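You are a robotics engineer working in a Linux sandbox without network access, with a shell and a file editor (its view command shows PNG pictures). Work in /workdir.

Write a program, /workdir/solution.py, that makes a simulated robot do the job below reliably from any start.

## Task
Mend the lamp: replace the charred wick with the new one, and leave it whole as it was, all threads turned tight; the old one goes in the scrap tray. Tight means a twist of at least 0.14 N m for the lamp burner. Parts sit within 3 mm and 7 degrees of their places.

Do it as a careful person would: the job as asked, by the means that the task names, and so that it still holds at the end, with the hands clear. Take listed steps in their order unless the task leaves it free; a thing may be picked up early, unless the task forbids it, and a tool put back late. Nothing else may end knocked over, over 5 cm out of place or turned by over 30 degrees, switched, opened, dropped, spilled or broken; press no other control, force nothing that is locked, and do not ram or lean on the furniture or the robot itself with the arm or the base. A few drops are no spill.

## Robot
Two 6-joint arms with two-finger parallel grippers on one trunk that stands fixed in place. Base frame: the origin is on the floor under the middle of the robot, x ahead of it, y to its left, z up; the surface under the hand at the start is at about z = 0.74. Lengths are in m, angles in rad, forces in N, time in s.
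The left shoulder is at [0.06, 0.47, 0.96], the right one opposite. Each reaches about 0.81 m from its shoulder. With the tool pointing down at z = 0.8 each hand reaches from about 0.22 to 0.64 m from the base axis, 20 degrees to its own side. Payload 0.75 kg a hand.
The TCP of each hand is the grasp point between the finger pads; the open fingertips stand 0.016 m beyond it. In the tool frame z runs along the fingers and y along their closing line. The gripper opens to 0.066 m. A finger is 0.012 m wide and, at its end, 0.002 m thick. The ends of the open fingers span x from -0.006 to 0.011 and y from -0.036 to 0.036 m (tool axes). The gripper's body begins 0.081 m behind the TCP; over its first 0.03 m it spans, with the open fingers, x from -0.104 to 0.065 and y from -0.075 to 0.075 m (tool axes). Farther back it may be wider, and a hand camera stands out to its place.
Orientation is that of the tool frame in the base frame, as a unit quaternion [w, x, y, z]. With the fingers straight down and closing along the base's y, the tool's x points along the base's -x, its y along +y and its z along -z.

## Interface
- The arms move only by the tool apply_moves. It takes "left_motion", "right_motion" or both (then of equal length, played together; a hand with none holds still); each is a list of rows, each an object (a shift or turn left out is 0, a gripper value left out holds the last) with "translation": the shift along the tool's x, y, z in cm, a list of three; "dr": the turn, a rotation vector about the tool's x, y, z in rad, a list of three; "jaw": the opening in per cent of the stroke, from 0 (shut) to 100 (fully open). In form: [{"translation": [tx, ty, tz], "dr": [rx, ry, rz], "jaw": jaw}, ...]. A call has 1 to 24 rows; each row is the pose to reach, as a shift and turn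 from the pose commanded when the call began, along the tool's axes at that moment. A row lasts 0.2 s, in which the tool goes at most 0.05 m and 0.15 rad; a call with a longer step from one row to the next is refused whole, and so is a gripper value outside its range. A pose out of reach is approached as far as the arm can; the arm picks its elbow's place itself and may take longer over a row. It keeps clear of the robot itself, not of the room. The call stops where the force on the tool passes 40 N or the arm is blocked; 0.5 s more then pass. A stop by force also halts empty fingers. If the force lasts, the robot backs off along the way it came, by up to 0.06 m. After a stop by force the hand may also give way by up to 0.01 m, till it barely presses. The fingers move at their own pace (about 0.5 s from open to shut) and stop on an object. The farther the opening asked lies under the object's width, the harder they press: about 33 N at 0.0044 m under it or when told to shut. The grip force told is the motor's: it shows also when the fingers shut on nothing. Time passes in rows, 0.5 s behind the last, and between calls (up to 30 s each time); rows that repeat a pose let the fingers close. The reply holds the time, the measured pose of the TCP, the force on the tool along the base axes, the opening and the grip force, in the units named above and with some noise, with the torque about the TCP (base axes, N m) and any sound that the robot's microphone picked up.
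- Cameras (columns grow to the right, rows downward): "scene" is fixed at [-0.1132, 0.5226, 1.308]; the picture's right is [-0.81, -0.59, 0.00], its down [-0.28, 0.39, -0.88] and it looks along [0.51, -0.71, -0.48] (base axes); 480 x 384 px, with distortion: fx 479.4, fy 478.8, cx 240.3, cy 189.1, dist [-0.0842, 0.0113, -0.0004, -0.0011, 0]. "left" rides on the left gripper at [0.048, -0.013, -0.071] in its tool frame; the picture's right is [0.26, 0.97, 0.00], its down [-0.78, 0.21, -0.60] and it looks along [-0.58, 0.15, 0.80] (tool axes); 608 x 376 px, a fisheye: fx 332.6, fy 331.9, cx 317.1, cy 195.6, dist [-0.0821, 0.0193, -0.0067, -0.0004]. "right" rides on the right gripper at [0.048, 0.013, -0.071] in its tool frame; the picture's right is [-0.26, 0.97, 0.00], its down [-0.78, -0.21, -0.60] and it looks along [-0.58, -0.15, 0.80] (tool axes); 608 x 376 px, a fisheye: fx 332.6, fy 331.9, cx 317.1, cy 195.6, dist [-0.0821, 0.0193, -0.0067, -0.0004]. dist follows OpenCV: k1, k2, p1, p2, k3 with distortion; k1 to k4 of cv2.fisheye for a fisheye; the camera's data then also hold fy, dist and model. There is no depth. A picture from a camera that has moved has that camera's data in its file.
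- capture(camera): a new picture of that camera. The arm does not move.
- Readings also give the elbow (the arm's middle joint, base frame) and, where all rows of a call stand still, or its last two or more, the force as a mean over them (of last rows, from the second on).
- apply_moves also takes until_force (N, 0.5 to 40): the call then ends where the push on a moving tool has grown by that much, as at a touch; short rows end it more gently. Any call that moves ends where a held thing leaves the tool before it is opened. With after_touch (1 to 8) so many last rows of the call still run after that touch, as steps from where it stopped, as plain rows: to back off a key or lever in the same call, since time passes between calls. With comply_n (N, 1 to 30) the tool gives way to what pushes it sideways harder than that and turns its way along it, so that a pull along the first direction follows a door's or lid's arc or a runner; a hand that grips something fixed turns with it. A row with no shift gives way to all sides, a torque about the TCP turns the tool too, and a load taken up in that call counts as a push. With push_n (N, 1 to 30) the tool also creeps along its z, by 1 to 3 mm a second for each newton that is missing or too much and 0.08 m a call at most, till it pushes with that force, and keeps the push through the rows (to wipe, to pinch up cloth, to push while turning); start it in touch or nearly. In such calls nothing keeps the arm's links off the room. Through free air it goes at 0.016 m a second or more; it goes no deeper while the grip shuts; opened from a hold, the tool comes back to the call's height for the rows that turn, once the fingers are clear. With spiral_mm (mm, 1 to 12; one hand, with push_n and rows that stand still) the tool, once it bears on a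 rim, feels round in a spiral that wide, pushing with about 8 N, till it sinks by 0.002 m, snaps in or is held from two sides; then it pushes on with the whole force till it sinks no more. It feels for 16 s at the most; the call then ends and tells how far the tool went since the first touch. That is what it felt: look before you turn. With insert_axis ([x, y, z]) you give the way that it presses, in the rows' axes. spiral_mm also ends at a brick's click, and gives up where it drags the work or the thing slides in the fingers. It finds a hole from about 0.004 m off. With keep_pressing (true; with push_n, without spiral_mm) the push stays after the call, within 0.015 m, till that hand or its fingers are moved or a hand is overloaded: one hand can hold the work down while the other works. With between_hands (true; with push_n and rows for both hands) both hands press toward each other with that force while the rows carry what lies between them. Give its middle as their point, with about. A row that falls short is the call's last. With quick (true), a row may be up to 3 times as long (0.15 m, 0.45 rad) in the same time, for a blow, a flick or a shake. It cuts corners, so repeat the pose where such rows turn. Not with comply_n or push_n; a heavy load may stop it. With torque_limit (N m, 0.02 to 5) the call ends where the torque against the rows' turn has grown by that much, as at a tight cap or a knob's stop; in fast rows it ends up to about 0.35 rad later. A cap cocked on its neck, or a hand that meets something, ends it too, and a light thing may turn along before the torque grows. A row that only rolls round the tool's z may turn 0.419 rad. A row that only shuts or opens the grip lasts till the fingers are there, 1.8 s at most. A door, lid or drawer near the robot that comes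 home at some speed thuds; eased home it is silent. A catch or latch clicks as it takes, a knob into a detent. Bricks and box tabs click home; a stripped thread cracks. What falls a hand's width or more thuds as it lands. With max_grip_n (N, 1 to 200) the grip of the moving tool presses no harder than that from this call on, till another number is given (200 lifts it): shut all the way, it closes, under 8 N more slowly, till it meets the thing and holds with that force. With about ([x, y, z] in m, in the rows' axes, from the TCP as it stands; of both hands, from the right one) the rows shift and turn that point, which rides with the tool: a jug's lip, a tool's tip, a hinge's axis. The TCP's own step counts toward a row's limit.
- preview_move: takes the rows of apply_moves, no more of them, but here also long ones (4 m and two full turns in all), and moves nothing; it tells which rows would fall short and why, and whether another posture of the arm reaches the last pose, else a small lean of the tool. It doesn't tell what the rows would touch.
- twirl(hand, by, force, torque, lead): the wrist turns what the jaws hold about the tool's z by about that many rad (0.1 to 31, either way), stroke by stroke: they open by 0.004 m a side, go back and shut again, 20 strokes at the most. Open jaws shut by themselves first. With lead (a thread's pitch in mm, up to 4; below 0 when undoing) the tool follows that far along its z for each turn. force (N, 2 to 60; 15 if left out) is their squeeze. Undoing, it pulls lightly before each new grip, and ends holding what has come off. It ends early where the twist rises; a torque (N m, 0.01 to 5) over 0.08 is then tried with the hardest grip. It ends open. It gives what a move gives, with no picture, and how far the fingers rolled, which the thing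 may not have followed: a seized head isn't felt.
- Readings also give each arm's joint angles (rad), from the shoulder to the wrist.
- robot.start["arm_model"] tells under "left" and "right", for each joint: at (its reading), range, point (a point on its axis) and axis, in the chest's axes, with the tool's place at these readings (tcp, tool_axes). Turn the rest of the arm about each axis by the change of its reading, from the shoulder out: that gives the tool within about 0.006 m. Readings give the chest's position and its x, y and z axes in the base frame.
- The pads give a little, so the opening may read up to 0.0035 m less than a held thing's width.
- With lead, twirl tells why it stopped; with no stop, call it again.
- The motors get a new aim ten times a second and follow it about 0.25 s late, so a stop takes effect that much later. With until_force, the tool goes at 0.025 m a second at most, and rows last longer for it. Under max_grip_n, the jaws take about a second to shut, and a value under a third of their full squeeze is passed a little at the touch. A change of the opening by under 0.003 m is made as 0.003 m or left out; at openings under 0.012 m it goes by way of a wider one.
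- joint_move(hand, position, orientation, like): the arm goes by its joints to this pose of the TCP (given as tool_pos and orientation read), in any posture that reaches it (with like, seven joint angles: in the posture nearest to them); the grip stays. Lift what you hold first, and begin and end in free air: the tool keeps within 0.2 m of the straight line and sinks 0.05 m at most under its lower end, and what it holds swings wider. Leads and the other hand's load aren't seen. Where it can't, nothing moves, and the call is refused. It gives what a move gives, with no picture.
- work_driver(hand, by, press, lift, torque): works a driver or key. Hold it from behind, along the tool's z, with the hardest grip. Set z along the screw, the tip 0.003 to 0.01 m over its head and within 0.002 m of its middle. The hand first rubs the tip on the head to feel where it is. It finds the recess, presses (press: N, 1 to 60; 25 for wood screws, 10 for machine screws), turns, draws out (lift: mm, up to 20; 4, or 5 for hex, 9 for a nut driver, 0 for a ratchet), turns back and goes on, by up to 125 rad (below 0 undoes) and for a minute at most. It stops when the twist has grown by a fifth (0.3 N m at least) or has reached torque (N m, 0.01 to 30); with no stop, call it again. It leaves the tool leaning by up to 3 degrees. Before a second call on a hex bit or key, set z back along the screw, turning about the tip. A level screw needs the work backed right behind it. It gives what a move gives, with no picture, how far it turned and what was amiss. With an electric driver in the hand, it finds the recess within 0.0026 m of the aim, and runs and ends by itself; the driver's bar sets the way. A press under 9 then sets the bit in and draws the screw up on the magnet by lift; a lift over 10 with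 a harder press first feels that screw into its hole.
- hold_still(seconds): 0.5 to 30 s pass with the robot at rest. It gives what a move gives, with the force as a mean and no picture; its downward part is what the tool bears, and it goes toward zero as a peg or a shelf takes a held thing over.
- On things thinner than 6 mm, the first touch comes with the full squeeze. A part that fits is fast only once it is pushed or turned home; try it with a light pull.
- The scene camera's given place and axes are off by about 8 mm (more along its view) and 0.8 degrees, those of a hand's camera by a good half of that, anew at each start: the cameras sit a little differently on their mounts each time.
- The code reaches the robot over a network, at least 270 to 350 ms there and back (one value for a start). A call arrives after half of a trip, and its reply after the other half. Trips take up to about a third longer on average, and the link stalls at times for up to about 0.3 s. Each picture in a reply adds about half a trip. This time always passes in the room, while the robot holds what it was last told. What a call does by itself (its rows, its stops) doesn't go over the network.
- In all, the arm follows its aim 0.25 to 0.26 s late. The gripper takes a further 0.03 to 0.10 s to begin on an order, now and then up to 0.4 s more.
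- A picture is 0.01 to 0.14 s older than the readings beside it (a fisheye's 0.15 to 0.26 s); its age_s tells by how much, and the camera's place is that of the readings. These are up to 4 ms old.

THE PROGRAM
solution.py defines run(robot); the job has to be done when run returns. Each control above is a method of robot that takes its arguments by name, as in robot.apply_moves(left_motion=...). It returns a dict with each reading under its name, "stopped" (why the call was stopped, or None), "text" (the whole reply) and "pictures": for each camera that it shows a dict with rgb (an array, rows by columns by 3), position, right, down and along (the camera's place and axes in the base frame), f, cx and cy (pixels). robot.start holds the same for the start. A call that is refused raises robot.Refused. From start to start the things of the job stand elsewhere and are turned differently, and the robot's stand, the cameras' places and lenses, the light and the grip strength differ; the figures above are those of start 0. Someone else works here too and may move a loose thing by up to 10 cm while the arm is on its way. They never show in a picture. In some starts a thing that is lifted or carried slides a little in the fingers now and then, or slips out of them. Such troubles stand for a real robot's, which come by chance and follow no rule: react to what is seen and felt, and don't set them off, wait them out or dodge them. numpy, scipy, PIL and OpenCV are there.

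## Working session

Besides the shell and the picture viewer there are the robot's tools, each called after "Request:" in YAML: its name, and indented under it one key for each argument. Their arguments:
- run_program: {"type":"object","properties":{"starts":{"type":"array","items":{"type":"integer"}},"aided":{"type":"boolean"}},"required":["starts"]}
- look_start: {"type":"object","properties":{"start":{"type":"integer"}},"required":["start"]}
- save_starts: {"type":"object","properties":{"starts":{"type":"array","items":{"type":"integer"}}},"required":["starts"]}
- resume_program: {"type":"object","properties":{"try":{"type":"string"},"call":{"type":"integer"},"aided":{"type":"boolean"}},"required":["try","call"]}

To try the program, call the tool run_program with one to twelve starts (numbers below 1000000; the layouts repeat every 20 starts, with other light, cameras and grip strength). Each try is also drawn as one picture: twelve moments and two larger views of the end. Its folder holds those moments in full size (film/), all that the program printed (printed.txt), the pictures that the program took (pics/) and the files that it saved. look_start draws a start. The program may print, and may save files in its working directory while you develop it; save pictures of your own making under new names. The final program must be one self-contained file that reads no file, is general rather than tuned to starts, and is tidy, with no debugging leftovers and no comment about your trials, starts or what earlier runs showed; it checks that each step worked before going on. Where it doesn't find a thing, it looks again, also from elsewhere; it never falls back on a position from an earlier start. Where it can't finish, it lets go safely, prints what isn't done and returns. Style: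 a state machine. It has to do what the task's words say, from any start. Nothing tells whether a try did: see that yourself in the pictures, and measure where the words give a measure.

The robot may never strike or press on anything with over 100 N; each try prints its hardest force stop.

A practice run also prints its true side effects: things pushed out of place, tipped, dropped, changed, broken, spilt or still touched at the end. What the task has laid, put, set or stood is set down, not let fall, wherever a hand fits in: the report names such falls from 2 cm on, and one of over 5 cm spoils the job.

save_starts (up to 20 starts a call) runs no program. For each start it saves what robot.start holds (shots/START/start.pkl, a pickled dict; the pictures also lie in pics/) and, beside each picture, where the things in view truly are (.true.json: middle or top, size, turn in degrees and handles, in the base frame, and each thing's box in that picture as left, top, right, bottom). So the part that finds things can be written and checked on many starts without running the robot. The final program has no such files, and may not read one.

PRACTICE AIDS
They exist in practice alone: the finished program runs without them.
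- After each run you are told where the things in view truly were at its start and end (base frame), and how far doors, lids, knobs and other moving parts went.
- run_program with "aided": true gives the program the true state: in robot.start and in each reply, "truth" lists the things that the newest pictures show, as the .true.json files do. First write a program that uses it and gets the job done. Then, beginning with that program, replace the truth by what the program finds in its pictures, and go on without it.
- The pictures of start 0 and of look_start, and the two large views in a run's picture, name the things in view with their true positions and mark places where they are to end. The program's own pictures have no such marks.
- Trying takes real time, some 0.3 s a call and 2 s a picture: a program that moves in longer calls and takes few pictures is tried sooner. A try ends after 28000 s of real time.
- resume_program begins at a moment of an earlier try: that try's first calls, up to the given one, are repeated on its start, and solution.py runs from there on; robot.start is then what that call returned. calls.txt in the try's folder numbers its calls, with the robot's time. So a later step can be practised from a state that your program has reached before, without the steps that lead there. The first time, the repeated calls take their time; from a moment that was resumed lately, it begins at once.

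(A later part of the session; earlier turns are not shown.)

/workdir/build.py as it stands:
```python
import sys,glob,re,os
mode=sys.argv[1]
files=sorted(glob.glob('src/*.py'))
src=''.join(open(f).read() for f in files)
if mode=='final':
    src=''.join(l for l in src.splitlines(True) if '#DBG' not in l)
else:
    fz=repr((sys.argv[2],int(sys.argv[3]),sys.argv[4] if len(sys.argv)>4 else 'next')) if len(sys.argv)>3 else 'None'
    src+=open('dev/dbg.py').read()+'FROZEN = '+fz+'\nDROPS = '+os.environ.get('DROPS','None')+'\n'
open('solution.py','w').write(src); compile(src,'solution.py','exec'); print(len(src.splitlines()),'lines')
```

```bash
cd /workdir && cat src/g_job.py
```

```text
# ---------------------------------------------------------------- handling things

# Where a part is gripped over its underside, how wide it is there, how far the jaws open for it,
# their force, how far over its seat it comes free, how far over it it may come to rest, and how
# far aside the hand has to stand to see past it.
Grip = namedtuple('Grip', 'height width opening force entry slack aside')
GRIPS = {'chimney': Grip(0.108, 0.0342, STROKE, 20, 0.018, 0.005, 0.13),
         'burner': Grip(0.020, 0.052, STROKE, 26, 0.028, 0.007, 0.04),
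         'old wick': Grip(0.018, 0.021, 0.044, 20, 0.030, 0.004, 0.04),
         'new wick': Grip(0.018, 0.021, 0.044, 20, 0.030, 0.004, 0.04)}
PAD = 0.008                         # how far beyond the TCP the pads bear on a part
YAWS = np.linspace(-1.6, 1.6, 9)
EASY_PITCH = 0.45
SWEEP = 2.5                         # how far the wrist rolls to either side in a stroke
LOOKOUTS = list(grid([0.33, 0.47, 0.22, 0.6], [-0.22, -0.06, 0.1, 0.28]).reshape(-1, 3))


class Hands:
    """Looks at, takes and sets down things; each step raises Trouble if it has not worked."""

    def __init__(self, robot):
        self.arms = [Arm(robot, 'left'), Arm(robot, 'right')]
        self.world = World(self.arms)
        self.out = list(self.arms)          # the arms that are not at rest
        self.rng, self.unrest = np.random.default_rng(0), 0.0

    def vary(self, size, count=None):
        """Chance amounts, so that a step that has failed is not tried again just as before."""
        return self.unrest * self.rng.uniform(-size, size, count)

    def holder(self):
        return next((arm for arm in self.arms if arm.load), None)

    def nearest(self, place):
        return min(self.arms, key=lambda arm: distance(place, arm.shoulder))

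    # going places

    def travel(self, arm, target):
        """Up, across and down to target, once the other arm is out of the way."""
        for other in set(self.out) - {arm}:
            self.rest(other)
        self.out = [arm]
        self.cross(arm, target)

    def cross(self, arm, target):
        """A load is carried slowly and low; an empty hand stays up all the way."""
        start = arm.aim
        way = [start] + arm.way(start, target, 0.012)
        heights = maximum_filter1d(self.world.headroom(arm, way), 3)
        if arm.load:
            heights = np.minimum(np.maximum.accumulate(heights),
                                 np.maximum.accumulate(heights[::-1])[::-1])
        else:
            way, heights = [start, target], [max(start[2, 3], target[2, 3], *heights)] * 2
        heights[0], heights[-1] = max(heights[0], start[2, 3]), max(heights[-1], target[2, 3])
        arm.move(*[arm.eased(raised(T, z - T[2, 3])) for T, z in zip(way, heights)], target)

    def rest(self, arm):
        self.cross(arm, arm.pointing(arm.shoulder + [0.29, -0.07 * arm.side, 0.08]))

    # looking

    def view(self, arm):
        """Take a picture, and measure anew how the load sits in the fingers."""
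        view = arm.look()
        if arm.load:
            self.measure_hold(arm, view)
            view.hide_shape(arm.load.shape, arm.hold)
        self.world.note_table(arm, view)
        return view

    def measure_hold(self, arm, view):
        """Fit the load where it was in the fingers, and failing that where it may have slid."""
        def fit_from(slide, swivel, scale):
            guess = pose(-slide * arm.tool[2, :3], rot([0, swivel, 0])) @ arm.hold
            spread = doubt(guess[:3, 3], scale * np.array([0.002, 0.001, 0.002]),
                           [0.015, 0.04 * scale, 0.01])
            return measure(view, arm.load.shape, guess, spread)

        fits = [fit_from(0, 0, 1)]
        if fits[0].support < 0.3:
            fits += [fit_from(slide, swivel, 2) for slide in (0, 0.007, 0.014)
                     for swivel in (0, -0.2, 0.2)]
        fit = max(fits, key=lambda fit: fit.support + 0.02 * (fit is fits[0]))
        trace('  in hand', arm.load.name, fit.support, len(fits), fit.pose[:3, 3] * 1e3, np.degrees(fit.pose[:2, 2]), 'moved', change_between(arm.hold, fit.pose)[:3] * 1e3, 'w', arm.width)  #DBG
        if fit.support < 0.8 * Round.sure or not self.grips(arm, arm.load.name):
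            raise Trouble(f'the {arm.load.name} is not to be seen in the fingers')
        arm.hold = fit.pose

    def look_down(self, arm, place, height, aside, back=0.04):
        """Look at place with fingers or load at least height over the table, aside and back."""
        out, yaw = arm.outward(place), self.vary(0.5)
        place = (np.r_[place[:2] + self.vary(0.015, 2), TABLE_Z + height] - back * out
                 - aside * arm.side * np.cross(UP, out))
        place[0] = max(place[0], 0.2)
        target = arm.eased(arm.bearing(place, yaw) if arm.load
                           else arm.pointing(place + FINGERTIP * UP, 0, yaw))
        lack = self.world.headroom(arm, [target])[0] - target[2, 3]
        target = arm.eased(raised(target, max(0, lack)))
        self.travel(arm, arm.eased(arm.run_up(target)))
        arm.move(target, step=0.009)
        return self.view(arm)

    def look_out(self, arm, place, height=0.27):
        """Look at place so that it shows in the part of the picture that the fingers leave free."""
        aside, back = 0, 0
        if arm.load:
            aside, height = GRIPS[arm.load.name].aside + 0.03, min(height, 0.15)
        for _ in range(5):
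            pitch = arm.pitch_for(place - back * arm.outward(place) + (height + FINGERTIP) * UP)
            back = (back + height * np.tan(pitch + 0.25) - 0.03) / 2
        return self.look_down(arm, place, height, aside, back)

    def watcher(self, place):
        """The arm to look at place with, its jaws open if they are empty; None if too far."""
        arm = self.holder() or self.nearest(place)
        if not arm.load and arm.width < 0.06:
            arm.jaws(STROKE)
        return arm if distance(place, arm.shoulder) < 0.72 else None

    def hints(self, thing):
        """Places at which the thing seems to be, as seen from one lookout after another."""
        lookouts, given = LOOKOUTS, []
        if thing.last_seen is not None:
            lookouts = sorted(LOOKOUTS + [thing.last_seen],
                              key=lambda place: distance(place, thing.last_seen))
        for lookout in lookouts:
            arm = self.watcher(lookout)
            if arm:
                view = self.look_out(arm, lookout)
                for merit, T, _ in self.world.matches(arm, view, thing, thing.name in GRIPS)[:3]:
                    place = middle_of(thing.shape, T)
                    if merit > 0.43 and sum(distance(place, old) < 0.03 for old in given) < 2:
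                        given.append(place)
                        yield place

    def search(self, thing):
        """Look for a lost thing, first where it was last, and closely wherever it seems to be."""
        world, height, loose = self.world, thing.shape.height, thing.name in GRIPS
        if loose and thing.last_seen is not None and world.lamp.pose is not None:
            if distance(thing.last_seen, world.lamp.place) < 0.06:
                arm = self.watcher(world.lamp.place)
                view = self.look_down(arm, world.lamp.place, height + 0.11, 0.7 * height)
                if world.find_on_lamp(arm, view, thing):
                    return True
        for place in self.hints(thing):
            arm = self.watcher(place)
            if arm and world.find(arm, self.look_out(arm, place, height + 0.1), thing, loose):
                return True
        return False

    def confirm(self, arm, view, thing, shift):
        if not self.world.see(arm, view, thing, shift):
            thing.forget()
            raise Trouble(f'the {thing.name} is not where it was')

    def inspect(self, arm, thing):
        if thing is self.world.tray:
            view = self.look_out(arm, thing.place, 0.12)
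        elif arm.load:
            view = self.look_down(arm, thing.middle, thing.top + 0.025, GRIPS[arm.load.name].aside,
                                  0.03 * ('wick' in arm.load.name))
        else:
            view = self.look_down(arm, thing.middle, thing.top + 0.025, 0.02)
        self.confirm(arm, view, thing, 0.008)

    def hover(self, arm, thing, target_of, tolerance):
        """Settle at target_of() and look at the thing, till the look confirms its place."""
        point = arm.hold[:3, 3] if arm.load else np.zeros(3)
        self.travel(arm, arm.run_up(target_of()))
        for attempt in range(5):
            arm.settle(target_of(), tolerance, point)
            view = self.view(arm)
            if not (arm.load and arm.load.name == 'chimney'):       # the shade hides the lamp
                self.confirm(arm, view, thing, max(0.003, 3 * tolerance))
            miss = mapped(arm.tool, point) - mapped(target_of(), point)
            trace('  hover miss', miss * 1e3, np.degrees(change_between(arm.tool, target_of())[3:]))  #DBG
            if np.linalg.norm(miss * [1, 1, 0.3]) < (1.5 + 0.25 * attempt) * tolerance:
                return
        raise Trouble(f'the hand does not come to rest over the {thing.name}')

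    # taking

    def grip_pose(self, name, axes):
        """Where the tool, turned as axes, grips the part with its fingers clear of the table."""
        T = pose(self.world.host(name).seat_of(name, GRIPS[name].height) - PAD * axes[:, 2], axes)
        tips = mapped(T, on_finger(FINGER_HULLS[0], 0, 1))
        return raised(T, max(0, TABLE_Z + 0.003 - tips[:, 2].min()))

    def grasp(self, arm, name, axes, force):
        """From above the part, close the jaws on it with the tool turned as axes."""
        grip, thing = GRIPS[name], self.world.host(name)
        rise = FINGERTIP + (0.028 if thing.fallen else Round([name]).height - grip.height)
        self.hover(arm, thing, lambda: raised(self.grip_pose(name, axes), rise),
                   0.002 if thing.fallen else 0.0007)
        arm.shift(-rise, free=True)
        if arm.sag > 0.005:
            raise Trouble(f'the fingers came down on something at the {name}')
        off = (arm.tool - self.grip_pose(name, axes))[:3, 3] * 1e3  #DBG
        arm.relax()
        arm.jaws(0, force)
        arm.goal = arm.q
        trace('closed', name, arm.width, off, (arm.tool - self.grip_pose(name, axes))[:3, 3] * 1e3, 'lift', arm.lift, true_all())  #DBG
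        if not self.grips(arm, name):
            raise Trouble(f'the fingers missed the {name}')

    def grips(self, arm, name):
        return abs(arm.width - GRIPS[name].width + 0.002) < 0.003

    def let_go(self, arm, opening):
        """Take the weight off, open the jaws and draw them up."""
        arm.unload()
        arm.jaws(opening)
        arm.shift(0.035, 0.012, free=True)

    def pick(self, name, goal):
        """Take a part with the hand, and the pitch, that best suit both its place and the goal."""
        grip, thing = GRIPS[name], self.world.host(name)
        ends = [place + (grip.height + 0.063) * UP for place in (thing.seat_of(name), goal)]
        arm = min(self.arms, key=lambda arm: arm.pitch_for(*ends))
        pitch = min(arm.pitch_for(*ends), MAX_TILT - 0.1)
        if pitch > EASY_PITCH and self.nearest(thing.place) is not self.nearest(goal):
            arm = self.nearest(thing.place)
            pitch = np.clip(arm.pitch_for(ends[0]), 0.25, MAX_TILT - 0.1)
        arm.jaws(grip.opening)
        self.inspect(arm, thing)
        self.take(arm, name, [(p, yaw) for p in np.arange(pitch, 0.7, 0.05) for yaw in YAWS])
        return arm

    def pick_fallen(self, thing):
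        """Take a fallen part so that tilting the hand brings it as nearly upright as can be."""
        arm = self.nearest(thing.place)
        arm.jaws(STROKE)
        self.inspect(arm, thing)
        arm.jaws(GRIPS[thing.name].opening)
        tilt, out, axis = lean(thing.pose), arm.outward(thing.place), thing.pose[:3, 2]
        heading = np.arctan2(np.cross(out, axis)[2], out @ axis)
        ways = [(1, heading), (-1, heading - np.pi * np.sign(heading))]
        if np.sin(tilt) < 0.15:
            ways = [(sense, yaw) for sense in (1, -1) for yaw in YAWS]
        turns, rests = zip(*[((pitch, yaw), abs(tilt + sense * pitch) - MAX_TILT)
                             for sense, yaw in ways if abs(yaw) < 2.4
                             for pitch in np.linspace(-MAX_TILT, MAX_TILT, 21)])
        self.take(arm, thing.name, turns, 3 * np.maximum(rests, 0))
        return arm

    def take(self, arm, name, turns, costs=0):
        """Grip and lift the part, with the best of these pairs of pitch and yaw."""
        grip, thing = GRIPS[name], self.world.host(name)
        poses = [self.grip_pose(name, arm.pointing(thing.place, *turn)[:3, :3]) for turn in turns]
        costs = costs + self.vary(0.3, len(poses))
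        best = self.world.roomiest(arm, poses, grip.opening, thing, costs)
        trace('pick', name, arm.name, 'pitch, yaw', np.array(turns[best]), 'of', np.array(turns[0]))  #DBG
        self.grasp(arm, name, poses[best][:3, :3], grip.force)
        self.lift(arm, name)

    def lift(self, arm, name):
        """Lift the gripped part, with what sits on it, and see that nothing else comes along."""
        thing = self.world.host(name)
        arm.hold = inv(arm.tool) @ pose(thing.seat_of(name), thing.pose[:3, :3])
        if thing is self.world.lamp:
            arm.load = self.world.split(name)
            arm.shift(0.012, 0.006)
            if name != 'chimney':
                self.check_left_behind(arm)
            arm.shift(GRIPS[name].entry - 0.005, 0.006)
        else:
            rise = 0.015 + thing.fallen * GRIPS[name].entry
            thing.forget()
            arm.load = thing
            arm.shift(rise, 0.006)
        trace('lifted', name, true_all())  #DBG
        self.view(arm)

    def check_left_behind(self, arm):
        lamp = self.world.lamp
        fit = fit_near(arm, self.view(arm), lamp.shape, raised(lamp.pose, 0.005), 0.004)
        trace('  left behind', fit.support, ((arm.tool @ fit.pose)[:3, 3] - lamp.place) * 1e3)  #DBG
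        if fit.support > Round.sure and (arm.tool @ fit.pose)[2, 3] > TABLE_Z + 0.006:
            self.lower(arm, 0.008)
            self.leave_on_lamp(arm)
            raise Trouble(f'the lamp came up with the {lamp.parts[-1]}')

    def fetch(self, name, goal):
        """Get the part into a hand that holds it upright at goal, by way of the table if need be."""
        for _ in range(3):
            arm = self.holder() or self.pick(name, goal)
            T = arm.bearing(goal + 0.04 * UP)
            if arm.stretch(T) < 0.01 and lean(T @ arm.hold) < 0.01:
                return arm
            self.park(arm, (self.nearest(goal), 0.64))
        raise Trouble(f'the place for the {name} is out of reach')

    # setting down

    def lower(self, arm, *steps):
        """Lower the load by the steps, then bit by bit, till it is borne; gives its height then."""
        height = arm.underside(arm.tool) - TABLE_Z
        for step in steps + (0.003,) * 7:
            arm.shift(-step, 0.005)
            before, height = height, arm.underside(arm.tool) - TABLE_Z
            trace('  lower', step * 1e3, 'height', height * 1e3, 'off', (arm.tool - arm.aim)[:3, 3] * 1e3, 'lift', arm.lift, true_all())  #DBG
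            if arm.sag > 0.006 or arm.sag > 0.003 and before - height < 0.0007:
                return height
        raise Trouble(f'nothing bears the {arm.load.name}')

    def best_yaw(self, arm, place, host=None):
        poses, costs = [arm.bearing(place, yaw) for yaw in YAWS], self.vary(0.3, len(YAWS))
        return YAWS[self.world.roomiest(arm, poses, GRIPS[arm.load.name].opening, host, costs)]

    def put_down(self, arm, place, yaw, opening):
        """From a little above place, set the load down there."""
        thing = arm.load
        arm.move(*[arm.bearing(place + over * UP, yaw) for over in (0.025, 0.007)], step=0.009)
        if self.lower(arm, 0.005) > place[2] - TABLE_Z + 0.008:
            arm.shift(0.03)
            raise Trouble(f'something is in the way of the {thing.name}')
        held, arm.load = arm.tool @ arm.hold, None
        thing.last_seen = np.r_[held[:2, 3], place[2]]
        thing.pose = pose(thing.last_seen) if lean(held) < 0.1 else None
        self.let_go(arm, opening)
        if thing.pose is not None:
            self.confirm(arm, self.view(arm), thing, 0.003)

    def park(self, arm, *reaches):
        """Set the load down on the bare table, where the (arm, range) pairs reach it too."""
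        world, thing = self.world, arm.load
        reaches += ((arm, EASY_REACH - 0.015 - WRIST_TO_TCP * np.clip(arm.hold[0, 2], -0.4, 0.1)),)
        for lookout in sorted(LOOKOUTS, key=lambda place: distance(place, arm.tool[:3, 3])):
            place = world.free_spot(thing, reaches)
            if place is not None:
                yaw = self.best_yaw(arm, place)
                trace('put down', thing.name, place, 'yaw', yaw)  #DBG
                self.travel(arm, arm.bearing(place + 0.035 * UP, yaw))
                self.view(arm)
                return self.put_down(arm, place, yaw, GRIPS[thing.name].opening)
            if self.watcher(lookout):
                self.look_out(arm, lookout)
        raise Trouble(f'no bare place for the {thing.name} is to be seen')

    def scrap(self):
        """Stand the old wick in the middle of the tray."""
        tray = self.world.tray
        arm = self.fetch('old wick', tray.place + Tray.floor * UP)
        self.inspect(arm, tray)
        yaw = self.best_yaw(arm, tray.place + Tray.floor * UP, tray)
        self.hover(arm, tray, lambda: arm.bearing(tray.place + 0.04 * UP, yaw), 0.002)
        self.put_down(arm, tray.place + Tray.floor * UP, yaw, 0.034)
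        trace('scrapped', true_loose())  #DBG
        self.inspect(arm, tray)

    def fit(self, name):
        """Set the part on the lamp, in its seat."""
        lamp, grip = self.world.lamp, GRIPS[name]
        arm = self.fetch(name, lamp.seat_of(name, grip.entry))
        self.inspect(arm, lamp)
        yaw = self.best_yaw(arm, lamp.seat_of(name), lamp)
        self.hover(arm, lamp, lambda: arm.bearing(lamp.seat_of(name, grip.entry + 0.005), yaw),
                   0.0008 if name == 'chimney' else 0.00045)
        trace('insert', name, 'yaw', yaw, true_all())  #DBG
        lamp.mark = None
        steps = [0.010] + [0.005] * int((grip.entry - grip.slack) / 0.005)
        if self.lower(arm, *steps) > SEATS[name] + grip.slack:
            arm.shift(grip.entry + 0.01)
            raise Trouble(f'the {name} does not go into its seat')
        self.leave_on_lamp(arm)
        if not self.in_place(arm, name):
            self.world.split(name)
            raise Trouble(f'the {name} does not sit in its place')

    def leave_on_lamp(self, arm):
        thing, arm.load = arm.load, None
        self.world.join(thing)
        self.let_go(arm, GRIPS[thing.name].opening)

    def in_place(self, arm, name):
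        """Look, if need be from a second place, whether the lamp's top part is in its seat."""
        lamp = self.world.lamp
        for aside in (0.13, 0.17) if name == 'chimney' else (0, 0.05):
            view = self.look_down(arm, lamp.place, 0.13, aside) if aside else self.view(arm)
            if self.world.see(arm, view, lamp, 0.005) and self.world.seated(arm, view, name):
                return True
        return False

    # the burner's thread

    def over_burner(self):
        arm = self.nearest(self.world.lamp.place)
        arm.jaws(STROKE)
        self.inspect(arm, self.world.lamp)
        return arm

    def take_burner(self, arm, yaw, force):
        """Grip the burner from above, the wrist rolled to yaw; gives the wrist's own drag."""
        arm.roll(yaw - arm.yaw)
        drag, place = max(0.1, abs(arm.twist) - 0.03), self.world.lamp.seat_of('burner', 0.05)
        trace('  idle twist', arm.twist)  #DBG
        self.grasp(arm, 'burner', arm.pointing(place, 0, yaw)[:3, :3], force)
        return drag

    def unscrew(self):
        """Undo the burner stroke by stroke and lift it off."""
        lamp, arm = self.world.lamp, self.over_burner()
        while lamp.undone < THREAD:
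            self.take_burner(arm, -SWEEP, 20)
            arm.roll(SWEEP - arm.yaw, 0.3)
            trace('stroke', arm.twist, arm.lift, (arm.tool - arm.aim)[:3, 3] * 1e3, true_all())  #DBG
            lamp.become(lamp.parts, min(THREAD, lamp.undone + 2 * SWEEP))
            self.let_go(arm, STROKE)
        self.take_burner(arm, -SWEEP, 20)
        arm.roll(-arm.yaw, 0.3)
        self.lift(arm, 'burner')

    def screw_down(self):
        """Turn the burner down its thread stroke by stroke, and tight; whether it then sits right."""
        lamp, arm = self.world.lamp, self.over_burner()
        for _ in range(5):
            tight = self.stroke_down(arm, self.take_burner(arm, SWEEP, 28))
            lamp.become(lamp.parts, 0 if tight else max(0.5, lamp.undone - SWEEP + arm.yaw))
            self.let_go(arm, STROKE)
            if tight:
                return self.in_place(arm, 'burner')
        return False

    def stroke_down(self, arm, drag):
        arm.shift(-0.005)
        while arm.yaw > -2.0:
            stopped = arm.roll(-0.5, 0.13, torque_limit=0.12)
            trace('  turn', arm.yaw, stopped, 'twist', arm.twist, 'lift', arm.lift, 'sag', arm.sag * 1e3, true_all())  #DBG
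            if stopped:
                arm.shift(-0.004)
            if (stopped or -arm.twist - drag > 0.2) and self.snug(arm, drag):
                return True
        return False

    def snug(self, arm, drag):
        """Turn on in small steps till the burner resists firmly; False if it runs on freely."""
        twists = []
        while arm.yaw > -2.9:
            arm.roll(-0.04)
            twists.append(-arm.twist - drag)
            trace('  snug', arm.yaw, arm.goal[5] - arm.q[5], 'twist', arm.twist, true_all())  #DBG
            if twists[-1] > 0.36 or len(twists) > 8 and min(twists[-8:]) > 0.23:
                return True
            if len(twists) > 4 and max(twists[-4:]) < 0.12:
                break
        return False

    # after a trouble

    def get_clear(self):
        """Note a load that is gone, and draw empty fingers off whatever they are at."""
        for arm in self.out:
            if arm.load and not self.grips(arm, arm.load.name):
                arm.load.last_seen, arm.load = arm.tool[:3, 3], None
            if not arm.load:
                self.let_go(arm, min(STROKE, max(arm.width + 0.016, 0.044)))

    def shed(self):
        """Lower the load right where it is till something bears it, and let go."""
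        arm = self.holder()
        if arm:
            self.lower(arm, *[0.006] * 40)
            opening, arm.load = GRIPS[arm.load.name].opening, None
            self.let_go(arm, opening)


# ---------------------------------------------------------------- the state machine

PATIENCE = 20                       # troubles after which the job is given up


class Mender:
    """Each state is a method. It names the next state, or leaves that to next_state."""

    def __init__(self, robot):
        self.robot, self.hands = robot, Hands(robot)
        self.world, self.lamp = self.hands.world, self.hands.world.lamp
        self.troubles, self.checked = [], False

    def run(self):
        state = self.first_look
        while state != self.finish:
            trace('STATE', state.__name__)  #DBG
            self.hands.unrest = min(1, self.troubles.count(state) / 3)
            try:
                state = state() or self.next_state()
            except (Trouble, self.robot.Refused) as trouble:
                print(f'{state.__name__}: {trouble}')
                trace('TROUBLE', trouble, true_all(), true_loose())  #DBG
                self.troubles.append(state)
                state = self.recover if len(self.troubles) <= PATIENCE else self.finish
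        self.finish()

    def next_state(self):
        parts, old = self.lamp.parts, self.world.host('old wick')
        if self.world.lost():
            return self.search
        if self.crowding() or self.fallen():
            if self.hands.holder():
                return self.set_aside
            return self.move_chimney if self.crowding() else self.stand_up
        if 'old wick' in parts and 'burner' in parts:
            if self.hands.holder():
                return self.set_aside
            return self.move_chimney if 'chimney' in parts else self.take_off_burner
        if old and not self.world.scrapped(old):
            arm = self.hands.holder()
            return self.set_aside if arm and arm.load is not old else self.scrap_old_wick
        if 'new wick' not in parts:
            return self.fit_new_wick
        if 'burner' not in parts:
            return self.fit_burner
        if self.lamp.undone:
            return self.tighten_burner
        if 'chimney' not in parts:
            return self.fit_chimney
        return self.finish if self.checked else self.check

    def fallen(self):
        return [thing for thing in self.world.standing()
                if thing.fallen and not self.world.scrapped(thing)]

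    def crowding(self):
        """Whether another part has come so near the parked chimney that no hand fits in."""
        chimney = self.world.host('chimney')
        others = [thing for thing in self.world.standing(chimney) if thing.name in GRIPS]
        return (chimney is not self.lamp and chimney.pose is not None and not chimney.fallen
                and any(distance(thing.middle, chimney.place) < thing.shape.radius + 0.07
                        for thing in others))

    def first_look(self):
        for arm in self.hands.arms:
            self.take_stock(arm, arm.look(self.robot.start))
        return self.survey

    def survey(self):
        for place in LOOKOUTS[:4]:
            arm = self.hands.watcher(place)
            self.take_stock(arm, self.hands.look_out(arm, place))

    def take_stock(self, arm, view):
        self.world.note_table(arm, view)
        for thing in self.world.things:
            self.world.find(arm, view, thing)

    def search(self):
        thing = self.world.lost()[0]
        if not self.hands.search(thing):
            print(f'The {thing.name} is nowhere to be seen.')
            if thing.name != 'old wick':
                return self.finish
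            self.world.things.remove(thing)

    def stand_up(self):
        self.hands.park(self.hands.pick_fallen(self.fallen()[0]))

    def move_chimney(self):
        self.hands.park(self.hands.pick('chimney', self.world.host('chimney').seat_of('chimney')))

    def take_off_burner(self):
        self.hands.unscrew()

    def set_aside(self):
        self.hands.park(self.hands.holder())

    def scrap_old_wick(self):
        self.hands.scrap()

    def fit_new_wick(self):
        self.hands.fit('new wick')

    def fit_burner(self):
        self.hands.fit('burner')

    def tighten_burner(self):
        if not self.hands.screw_down():
            self.lamp.become(self.lamp.parts, 0)
            return self.take_off_burner

    def fit_chimney(self):
        self.hands.fit('chimney')

    def check(self):
        """See that the old wick is still in the tray."""
        old, arm = self.world.host('old wick'), self.hands.watcher(self.world.tray.place)
        self.hands.inspect(arm, self.world.tray)
        if old:
            self.hands.confirm(arm, self.hands.view(arm), old, 0.005)
        self.checked = True

    def recover(self):
        """Get clear; a load that has failed at the same step three times is gripped anew."""
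        self.hands.get_clear()
        if self.hands.holder() and self.troubles[-3:] == self.troubles[-1:] * 3:
            self.troubles.append(self.recover)
            return self.set_aside

    def finish(self):
        hands = self.hands
        steps = [] if self.checked else [hands.get_clear, lambda: hands.holder() and self.set_aside(),
                                         hands.shed]
        for step in steps + [lambda: [hands.rest(arm) for arm in hands.out]]:
            with suppress(Trouble, self.robot.Refused):
                step()
        parts = self.lamp.parts
        undone = [text for text, done in (
            ('the old wick is not seen in the tray', self.world.scrapped(self.world.host('old wick'))),
            ('the new wick is not in', 'new wick' in parts),
            ('the burner is not screwed on tight', 'burner' in parts and not self.lamp.undone),
            ('chimney and shade are not on', 'chimney' in parts)) if not done]
        print('Not done: ' + '; '.join(undone) + '.' if undone else 'The lamp is mended.')


def run(robot):
    Mender(robot).run()
```

```bash
cd /workdir && cat dev/dbg.py && cat dev/sum.sh && cat dev/tr.sh && python3 build.py dev && tail -3 solution.py
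```

```text
# ---- development only
import pickle, os, time as _time
np.set_printoptions(precision=2, suppress=True, linewidth=200)
TRUTH, LOG, CLOCK = {}, [], [0.0, 0, 0]
NAMES = {'foot': 'paraffin lamp foot', 'old wick': 'charred wick', 'new wick': 'new wick', 'burner': 'lamp burner',
         'chimney': 'lamp chimney', 'shade': 'lamp shade', 'tray': 'scrap tray'}
TRACE = open('trace.txt', 'w')
def trace(*a):
    print('%d %.0f' % (CLOCK[1], CLOCK[0]), *[round(float(x), 3) if isinstance(x, (float, np.floating)) else x for x in a], file=TRACE, flush=True)
def true_at(n):
    t = TRUTH.get(NAMES[n])
    return np.array(t['centre'][:2] + [t['foot_top_z'][0]]) if t else np.full(3, np.nan)
def true_all():
    f = true_at('foot'); out = 'foot %s y%s t%s' % (np.round(f * 1e3), TRUTH.get(NAMES['foot'], {}).get('yaw'), TRUTH.get(NAMES['foot'], {}).get('tilt'))
    for n in ('old wick', 'new wick', 'burner', 'chimney', 'shade'):
        if NAMES[n] in TRUTH and np.linalg.norm((true_at(n) - f)[:2]) < 0.03:
            t = TRUTH[NAMES[n]]
            out += ' | %s %s t%s' % (n[:3], np.round((true_at(n) - f - [0, 0, SEATS[n]]) * 1e3), t['tilt']) + (' y%s' % t['yaw'] if n == 'burner' else '')
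    return out
def true_loose():
    return ' | '.join('%s %s t%s' % (n, np.round(true_at(n) * 1e3), TRUTH[NAMES[n]].get('tilt')) for n in NAMES if NAMES[n] in TRUTH)
def save_room(room, cost, barred):
    im = np.dstack([np.clip(room * 3000 + 60, 0, 255) * (room > 0), ~barred * np.clip(255 - 600 * (cost - cost[~barred].min()), 40, 255), (room <= 0) * 60]).astype(np.uint8)
    cv2.imwrite('room%d.png' % CLOCK[1], cv2.resize(im[::-1, ::-1], None, fx=3, fy=3, interpolation=cv2.INTER_NEAREST))
class Tap:
    def __init__(s, robot, replay=None, first=0):
        s.robot = robot; s.Refused = robot.Refused; s.replay = list(replay or [])[first:]
        LOG.extend([('skip', {}, {})] * first)
        s.start = s.take('start', {}, s.replay.pop(0)[2] if s.replay else robot.start)
    def take(s, name, kw, r):
        t = r.get('truth', [])
        for x in (t if isinstance(t, list) else t['things']): TRUTH[x['name']] = x
        CLOCK[0] = r.get('time_s', CLOCK[0]); CLOCK[1] = len(LOG); LOG.append((name, kw, r)); return r
    def __getattr__(s, name):
        def call(**kw):
            if s.replay:
                n, k, r = s.replay.pop(0); assert n == name, (len(LOG), n, name); return s.take(name, kw, r)
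            return s.take(name, kw, getattr(s.robot, name)(**kw))
        return call
def thaw(tap):
    class U(pickle.Unpickler):
        def find_class(s, mod, name): return globals()[name] if mod == '__main__' else super().find_class(mod, name)
    m, truth = U(open('/workdir/dev/frozen/%s_%d.pkl' % FROZEN[:2], 'rb')).load()
    TRUTH.update({**truth, **TRUTH}); m.robot = tap
    for a in m.hands.arms: a.robot = tap
    for k, v in dict(rng=np.random.default_rng(0), unrest=0.0).items(): m.hands.__dict__.setdefault(k, v)
    m.world.map_room()
    for t in m.world.things: t.become(t.parts, t.undone)
    m.first_look = getattr(m, FROZEN[2]) if FROZEN[2] != 'next' else m.next_state
    return m
def rig(m):
    """Practice only: open the jaws part way through the n-th carry of a part, with a tilt."""
    if not DROPS: return
    key = int(abs(m.hands.arms[0].mount[0, 3]) * 1e7)
    plan = [list(d) for d in DROPS[key % len(DROPS)]]; trace('RIG', plan)
    hands = m.hands
    def cross(arm, target):
        for d in plan:
            if arm.load and arm.load.name == d[0] and distance(target[:3, 3], arm.aim[:3, 3]) > 0.07:
                d[1] -= 1
                if d[1] == 0:
                    move = arm.move
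                    def cut(*T, **kw):
                        del arm.move
                        n = max(1, int(len(T) * d[2])); move(*T[:n], **kw)
                        if d[3]: move(raised(nudged(arm.aim, np.r_[0, 0, 0, d[3] * arm.aim[:3, 1]]), d[4]))
                        arm.jaws(STROKE); arm.jaws(0, 10); trace('DROPPED', d, arm.tool[:3, 3])
                        raise Halted('dropped on purpose')
                    arm.move = cut
        Hands.cross(hands, arm, target)
    hands.cross = cross
def run(robot):
    try:
        m = thaw(Tap(robot, None, FROZEN[1])) if FROZEN else Mender(Tap(robot))
        rig(m); m.run()
    except Exception:
        import traceback; print(traceback.format_exc())
    finally:
        pickle.dump(LOG, open('log.pkl', 'wb')); trace('END', true_all(), true_loose())
#!/bin/bash
# sum.sh RUNPREFIX : troubles, slides and end state of each run
for d in runs/$1*; do echo "== $d $(tail -1 $d/printed.txt)"; grep -E "TROUBLE|stopped|out of reach" $d/trace.txt | sed 's/ foot \[.*//' | cut -c1-130 | head -${2:-8}
python3 - $d <<'PY'
import re,sys
last=None
for l in open(sys.argv[1]+'/trace.txt'):
    if 'closed' in l: last=None
    m=re.search(r"in hand (.*?) ([0-9.]+) (\d+) \[(.*?)\] \[(.*?)\] moved \[(.*?)\]",l)
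    if m:
        mv=[float(x) for x in m[6].split()]
        if last==m[1] and max(map(abs,mv))>2 or float(m[2])<0.26: print('   slide',l.split()[0],m[1],m[2],m[3],'['+' '.join(m[4].split())+']',m[5].split(),'moved',mv)
        last=m[1]
PY
done
#!/bin/bash
# tr.sh RUN pattern [width]
grep -E "$2" runs/$1/trace.txt | sed 's/np.float64//g; s/array//g; s/  */ /g' | cut -c1-${3:-170}
1840 lines
        pickle.dump(LOG, open('log.pkl', 'wb')); trace('END', true_all(), true_loose())
FROZEN = None
DROPS = None
```

Request:
run_program:
  starts: [53,58,40,43,44,45,49,51]
  aided: true

```text
start 53: the program ran to its end; ended at 1046 s after 499 calls; force stops 0; side effects: none; picture: runs/022_start53/film.png
truly, at the start (base frame, m): new wick middle [0.42, -0.095, 0.756], turned 151.0 degrees; lamp chimney middle [0.46, 0.07, 0.872], turned -90.0 degrees; lamp shade middle [0.46, 0.07, 0.88], turned -90.0 degrees; lamp burner middle [0.46, 0.07, 0.81], turned -90.0 degrees; charred wick middle [0.46, 0.07, 0.818], turned -90.0 degrees; lamp scrap top [0.34, -0.274, 0.744], turned 91.0 degrees; paraffin lamp foot middle [0.46, 0.07, 0.786], turned -90.0 degrees; scrap tray middle [0.34, -0.274, 0.751], turned 91.0 degrees; mould side middle [0.49, -0.418, 0.773], turned 180.0 degrees; mould side middle [0.49, -0.462, 0.773], turned 180.0 degrees; leaflet middle [0.73, -0.173, 0.873], turned -99.0 degrees
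truly, at the end (base frame, m): new wick middle [0.42, -0.095, 0.756], turned 151.0 degrees; lamp chimney middle [0.556, 0.199, 0.79], turned -16.0 degrees; lamp shade middle [0.571, 0.225, 0.77], turned -12.0 degrees; lamp burner middle [0.46, 0.07, 0.81], turned -90.0 degrees; charred wick middle [0.46, 0.07, 0.818], turned -90.0 degrees; lamp scrap top [0.34, -0.274, 0.744], turned 91.0 degrees; mould side middle [0.49, -0.418, 0.773], turned 180.0 degrees; mould side middle [0.49, -0.462, 0.773], turned 180.0 degrees; scrap tray middle [0.34, -0.274, 0.751], turned 91.0 degrees; long divider middle [0.49, -0.509, 0.77], turned 0.0 degrees; clamping frame middle [0.402, -0.68, 0.757], turned -90.0 degrees; paraffin lamp foot middle [0.46, 0.07, 0.786], turned -90.0 degrees
move_chimney: stopped in row 6 (left hand): the held thing left the tool; the commanded pose is now the measured one
stand_up: the chimney is not where it was
stand_up: the chimney is not where it was
stand_up: the chimney is not where it was
stand_up: the chimney is not where it was
stand_up: the chimney is not where it was
stand_up: the chimney is not where it was
stand_up: the chimney is not where it was
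stand_up: the fingers missed the chimney
stand_up: the fingers missed the chimney
stand_up: the chimney is not where it was
stand_up: the fingers missed the chimney
stand_up: the chimney is not where it was
stand_up: the fingers missed the chimney
stand_up: the chimney is not where it was
stand_up: the fingers missed the chimney
stand_up: the chimney is not where it was
stand_up: the chimney is not where it was
stand_up: the fingers missed the chimney
stand_up: the chimney is not where it was
stand_up: the fingers missed the chimney
Not done: the old wick is not seen in the tray; the new wick is not in; chimney and shade are not on.

start 58: the program ran to its end; ended at 596 s after 370 calls; force stops 0; side effects: none; picture: runs/022_start58/film.png
truly, at the start (base frame, m): new wick middle [0.401, 0.084, 0.756], turned -92.0 degrees; lamp chimney middle [0.36, 0.22, 0.872], turned -90.0 degrees; lamp shade middle [0.36, 0.22, 0.88], turned -90.0 degrees; lamp burner middle [0.36, 0.22, 0.81], turned -90.0 degrees; lamp scrap top [0.271, 0.024, 0.744], turned 38.0 degrees; scrap tray middle [0.271, 0.024, 0.751], turned 38.0 degrees; paraffin lamp foot middle [0.36, 0.22, 0.786], turned -90.0 degrees; mould side middle [0.39, -0.268, 0.773], turned 180.0 degrees; mould side middle [0.39, -0.312, 0.773], turned 180.0 degrees; leaflet middle [0.613, 0.212, 0.873], turned -86.0 degrees
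truly, at the end (base frame, m): lamp chimney middle [0.36, 0.221, 0.872], turned -86.0 degrees; lamp shade middle [0.36, 0.221, 0.88], turned -88.0 degrees; lamp burner middle [0.36, 0.22, 0.81], turned -163.0 degrees; charred wick middle [0.272, 0.028, 0.76], turned -119.0 degrees; lamp scrap top [0.272, 0.023, 0.744], turned 38.0 degrees; long divider middle [0.39, -0.359, 0.77], turned 0.0 degrees; mould side middle [0.39, -0.312, 0.773], turned 180.0 degrees; mould side middle [0.39, -0.268, 0.773], turned 180.0 degrees; clamping frame middle [0.302, -0.53, 0.757], turned -90.0 degrees; paraffin lamp foot middle [0.36, 0.22, 0.786], turned -90.0 degrees; mould base middle [0.47, -0.53, 0.748], turned -90.0 degrees; leaflet middle [0.613, 0.212, 0.873], turned -86.0 degrees; mould end middle [0.329, -0.707, 0.769], turned -90.0 degrees; mould end middle [0.451, -0.707, 0.769], turned -90.0 degrees; short divider middle [0.329, -0.753, 0.769], turned -90.0 degrees; leaflet middle [0.729, -0.53, 0.873], turned -90.0 degrees
The lamp is mended.

start 40: the program ran to its end; ended at 630 s after 355 calls; force stops 0; side effects: none; picture: runs/022_start40/film.png
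truly, at the start (base frame, m): new wick middle [0.325, -0.193, 0.756], turned -69.0 degrees; lamp chimney middle [0.31, 0.12, 0.872], turned -90.0 degrees; lamp shade middle [0.31, 0.12, 0.88], turned -90.0 degrees; lamp burner middle [0.31, 0.12, 0.81], turned -90.0 degrees; lamp scrap top [0.306, -0.065, 0.744], turned 102.0 degrees; scrap tray middle [0.306, -0.065, 0.751], turned 102.0 degrees; leaflet middle [0.565, 0.052, 0.873], turned -82.0 degrees; paraffin lamp foot middle [0.31, 0.12, 0.786], turned -90.0 degrees; mould side middle [0.34, -0.368, 0.773], turned 180.0 degrees; mould side middle [0.34, -0.412, 0.773], turned 180.0 degrees; long divider middle [0.34, -0.459, 0.77], turned 0.0 degrees
truly, at the end (base frame, m): lamp chimney middle [0.311, 0.121, 0.872], turned -90.0 degrees; lamp shade middle [0.31, 0.121, 0.88], turned -90.0 degrees; lamp burner middle [0.31, 0.121, 0.81], turned -176.0 degrees; charred wick middle [0.306, -0.062, 0.76], turned -101.0 degrees; lamp scrap top [0.306, -0.066, 0.744], turned 102.0 degrees; mould side middle [0.34, -0.412, 0.773], turned 180.0 degrees; mould side middle [0.34, -0.368, 0.773], turned 180.0 degrees; long divider middle [0.34, -0.459, 0.77], turned 0.0 degrees; mould base middle [0.42, -0.63, 0.748], turned -90.0 degrees; clamping frame middle [0.252, -0.63, 0.757], turned -90.0 degrees; paraffin lamp foot middle [0.31, 0.121, 0.786], turned -90.0 degrees; scrap tray middle [0.306, -0.066, 0.751], turned 102.0 degrees; leaflet middle [0.679, -0.63, 0.873], turned -90.0 degrees
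The lamp is mended.

start 43: the program ran to its end; ended at 619 s after 370 calls; force stops 0; side effects: none; picture: runs/022_start43/film.png
truly, at the start (base frame, m): new wick middle [0.333, 0.019, 0.756], turned 19.0 degrees; lamp chimney middle [0.46, 0.07, 0.872], turned -90.0 degrees; lamp shade middle [0.46, 0.07, 0.88], turned -90.0 degrees; lamp burner middle [0.46, 0.07, 0.81], turned -90.0 degrees; lamp scrap top [0.354, -0.076, 0.744], turned -22.0 degrees; scrap tray middle [0.354, -0.076, 0.751], turned -22.0 degrees; paraffin lamp foot middle [0.46, 0.07, 0.786], turned -90.0 degrees
truly, at the end (base frame, m): lamp chimney middle [0.461, 0.071, 0.872], turned -88.0 degrees; lamp shade middle [0.46, 0.071, 0.88], turned -88.0 degrees; lamp burner middle [0.46, 0.07, 0.81], turned -176.0 degrees; charred wick middle [0.355, -0.073, 0.76], turned -107.0 degrees; lamp scrap top [0.355, -0.078, 0.744], turned -22.0 degrees; mould side middle [0.49, -0.418, 0.773], turned 180.0 degrees; mould side middle [0.49, -0.462, 0.773], turned 180.0 degrees; long divider middle [0.49, -0.509, 0.77], turned 0.0 degrees; clamping frame middle [0.402, -0.68, 0.757], turned -90.0 degrees; scrap tray middle [0.355, -0.078, 0.751], turned -22.0 degrees; paraffin lamp foot middle [0.46, 0.07, 0.786], turned -90.0 degrees
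The lamp is mended.

start 44: the program ran to its end; ended at 1152 s after 464 calls; force stops 0; side effects: none; picture: runs/022_start44/film.png
truly, at the start (base frame, m): new wick middle [0.432, -0.034, 0.756], turned 172.0 degrees; lamp chimney middle [0.36, 0.12, 0.872], turned -90.0 degrees; lamp shade middle [0.36, 0.12, 0.88], turned -90.0 degrees; lamp burner middle [0.36, 0.12, 0.81], turned -90.0 degrees; lamp scrap top [0.325, -0.235, 0.744], turned -19.0 degrees; paraffin lamp foot middle [0.36, 0.12, 0.786], turned -90.0 degrees; scrap tray middle [0.325, -0.235, 0.751], turned -19.0 degrees; leaflet middle [0.595, 0.032, 0.873], turned -92.0 degrees; mould side middle [0.39, -0.368, 0.773], turned 180.0 degrees; mould side middle [0.39, -0.412, 0.773], turned 180.0 degrees; long divider middle [0.39, -0.459, 0.77], turned 0.0 degrees
truly, at the end (base frame, m): new wick middle [0.36, 0.12, 0.818], turned 177.0 degrees; lamp chimney middle [0.421, 0.259, 0.803], turned -71.0 degrees; lamp shade middle [0.421, 0.259, 0.811], turned -71.0 degrees; lamp burner middle [0.341, 0.001, 0.766], turned -105.0 degrees; charred wick middle [0.324, -0.236, 0.76], turned -132.0 degrees; lamp scrap top [0.325, -0.235, 0.744], turned -19.0 degrees; mould side middle [0.39, -0.412, 0.773], turned 180.0 degrees; mould side middle [0.39, -0.368, 0.773], turned 180.0 degrees; long divider middle [0.39, -0.459, 0.77], turned 0.0 degrees; scrap tray middle [0.325, -0.235, 0.751], turned -19.0 degrees; clamping frame middle [0.302, -0.63, 0.757], turned -90.0 degrees; mould base middle [0.47, -0.63, 0.748], turned -90.0 degrees; paraffin lamp foot middle [0.36, 0.12, 0.786], turned -90.0 degrees
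scrap_old_wick: the tray is not where it was
scrap_old_wick: the tray is not where it was
scrap_old_wick: the tray is not where it was
fit_burner: the burner is not where it was
The burner is nowhere to be seen.
Not done: the burner is not screwed on tight; chimney and shade are not on.

start 45: the program ran to its end; ended at 732 s after 445 calls; force stops 0; side effects: none; picture: runs/022_start45/film.png
truly, at the start (base frame, m): new wick middle [0.465, -0.255, 0.756], turned -116.0 degrees; lamp chimney middle [0.46, 0.07, 0.872], turned -90.0 degrees; lamp shade middle [0.46, 0.07, 0.88], turned -90.0 degrees; lamp burner middle [0.46, 0.07, 0.81], turned -90.0 degrees; lamp scrap top [0.439, -0.054, 0.744], turned -166.0 degrees; scrap tray middle [0.439, -0.054, 0.751], turned -166.0 degrees; paraffin lamp foot middle [0.46, 0.07, 0.786], turned -90.0 degrees; mould side middle [0.49, -0.418, 0.773], turned 180.0 degrees; mould side middle [0.49, -0.462, 0.773], turned 180.0 degrees
truly, at the end (base frame, m): lamp chimney middle [0.461, 0.074, 0.872], turned -89.0 degrees; lamp shade middle [0.461, 0.074, 0.88], turned -89.0 degrees; lamp burner middle [0.461, 0.074, 0.81], turned 173.0 degrees; charred wick middle [0.44, -0.054, 0.76], turned -119.0 degrees; lamp scrap top [0.44, -0.055, 0.744], turned -166.0 degrees; mould side middle [0.49, -0.418, 0.773], turned 180.0 degrees; mould side middle [0.49, -0.462, 0.773], turned 180.0 degrees; long divider middle [0.49, -0.509, 0.77], turned 0.0 degrees; clamping frame middle [0.402, -0.68, 0.757], turned -90.0 degrees; paraffin lamp foot middle [0.461, 0.074, 0.786], turned -87.0 degrees
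The lamp is mended.

start 49: the program ran to its end; ended at 752 s after 436 calls; force stops 0; side effects: none; picture: runs/022_start49/film.png
truly, at the start (base frame, m): new wick middle [0.49, -0.086, 0.756], turned -133.0 degrees; lamp chimney middle [0.41, 0.17, 0.872], turned -90.0 degrees; lamp shade middle [0.41, 0.17, 0.88], turned -90.0 degrees; lamp burner middle [0.41, 0.17, 0.81], turned -90.0 degrees; lamp scrap top [0.342, -0.155, 0.744], turned 13.0 degrees; scrap tray middle [0.342, -0.155, 0.751], turned 13.0 degrees; mould side middle [0.44, -0.319, 0.773], turned 180.0 degrees; paraffin lamp foot middle [0.41, 0.17, 0.786], turned -90.0 degrees; mould side middle [0.44, -0.363, 0.773], turned 180.0 degrees; leaflet middle [0.658, 0.07, 0.873], turned -97.0 degrees; long divider middle [0.44, -0.409, 0.77], turned 0.0 degrees
truly, at the end (base frame, m): new wick middle [0.41, 0.171, 0.818], turned -92.0 degrees; lamp chimney middle [0.411, 0.172, 0.872], turned -89.0 degrees; lamp shade middle [0.411, 0.171, 0.88], turned -90.0 degrees; lamp burner middle [0.41, 0.171, 0.81], turned -157.0 degrees; charred wick middle [0.342, -0.155, 0.76], turned -98.0 degrees; lamp scrap top [0.342, -0.155, 0.744], turned 13.0 degrees; mould side middle [0.44, -0.363, 0.773], turned 180.0 degrees; long divider middle [0.44, -0.409, 0.77], turned 0.0 degrees; mould side middle [0.44, -0.319, 0.773], turned 180.0 degrees; clamping frame middle [0.352, -0.58, 0.757], turned -90.0 degrees; paraffin lamp foot middle [0.41, 0.171, 0.786], turned -90.0 degrees; mould base middle [0.52, -0.58, 0.748], turned -90.0 degrees; scrap tray middle [0.342, -0.155, 0.751], turned 13.0 degrees; mould end middle [0.379, -0.757, 0.769], turned -90.0 degrees
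The lamp is mended.

start 51: the program ran to its end; ended at 638 s after 403 calls; force stops 0; side effects: none; picture: runs/022_start51/film.png
truly, at the start (base frame, m): new wick middle [0.343, -0.04, 0.756], turned -31.0 degrees; lamp chimney middle [0.41, 0.22, 0.872], turned -90.0 degrees; lamp shade middle [0.41, 0.22, 0.88], turned -90.0 degrees; lamp burner middle [0.41, 0.22, 0.81], turned -90.0 degrees; lamp scrap top [0.444, -0.001, 0.744], turned -28.0 degrees; scrap tray middle [0.444, -0.001, 0.751], turned -28.0 degrees; paraffin lamp foot middle [0.41, 0.22, 0.786], turned -90.0 degrees; mould side middle [0.44, -0.269, 0.773], turned 180.0 degrees; mould side middle [0.44, -0.313, 0.773], turned 180.0 degrees; leaflet middle [0.731, 0.03, 0.873], turned -90.0 degrees; long divider middle [0.44, -0.359, 0.77], turned 0.0 degrees
truly, at the end (base frame, m): lamp chimney middle [0.411, 0.221, 0.872], turned -89.0 degrees; lamp shade middle [0.411, 0.221, 0.88], turned -90.0 degrees; lamp burner middle [0.411, 0.221, 0.81], turned -172.0 degrees; charred wick middle [0.445, 0.001, 0.76], turned -108.0 degrees; lamp scrap top [0.445, -0.002, 0.744], turned -28.0 degrees; long divider middle [0.44, -0.359, 0.77], turned 0.0 degrees; mould side middle [0.44, -0.313, 0.773], turned 180.0 degrees; mould side middle [0.44, -0.269, 0.773], turned 180.0 degrees; clamping frame middle [0.352, -0.53, 0.757], turned -90.0 degrees; paraffin lamp foot middle [0.411, 0.221, 0.786], turned -89.0 degrees; mould base middle [0.52, -0.53, 0.748], turned -90.0 degrees; mould end middle [0.379, -0.707, 0.769], turned -90.0 degrees; mould end middle [0.501, -0.707, 0.769], turned -90.0 degrees; short divider middle [0.379, -0.753, 0.769], turned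 -90.0 degrees
The lamp is mended.
```

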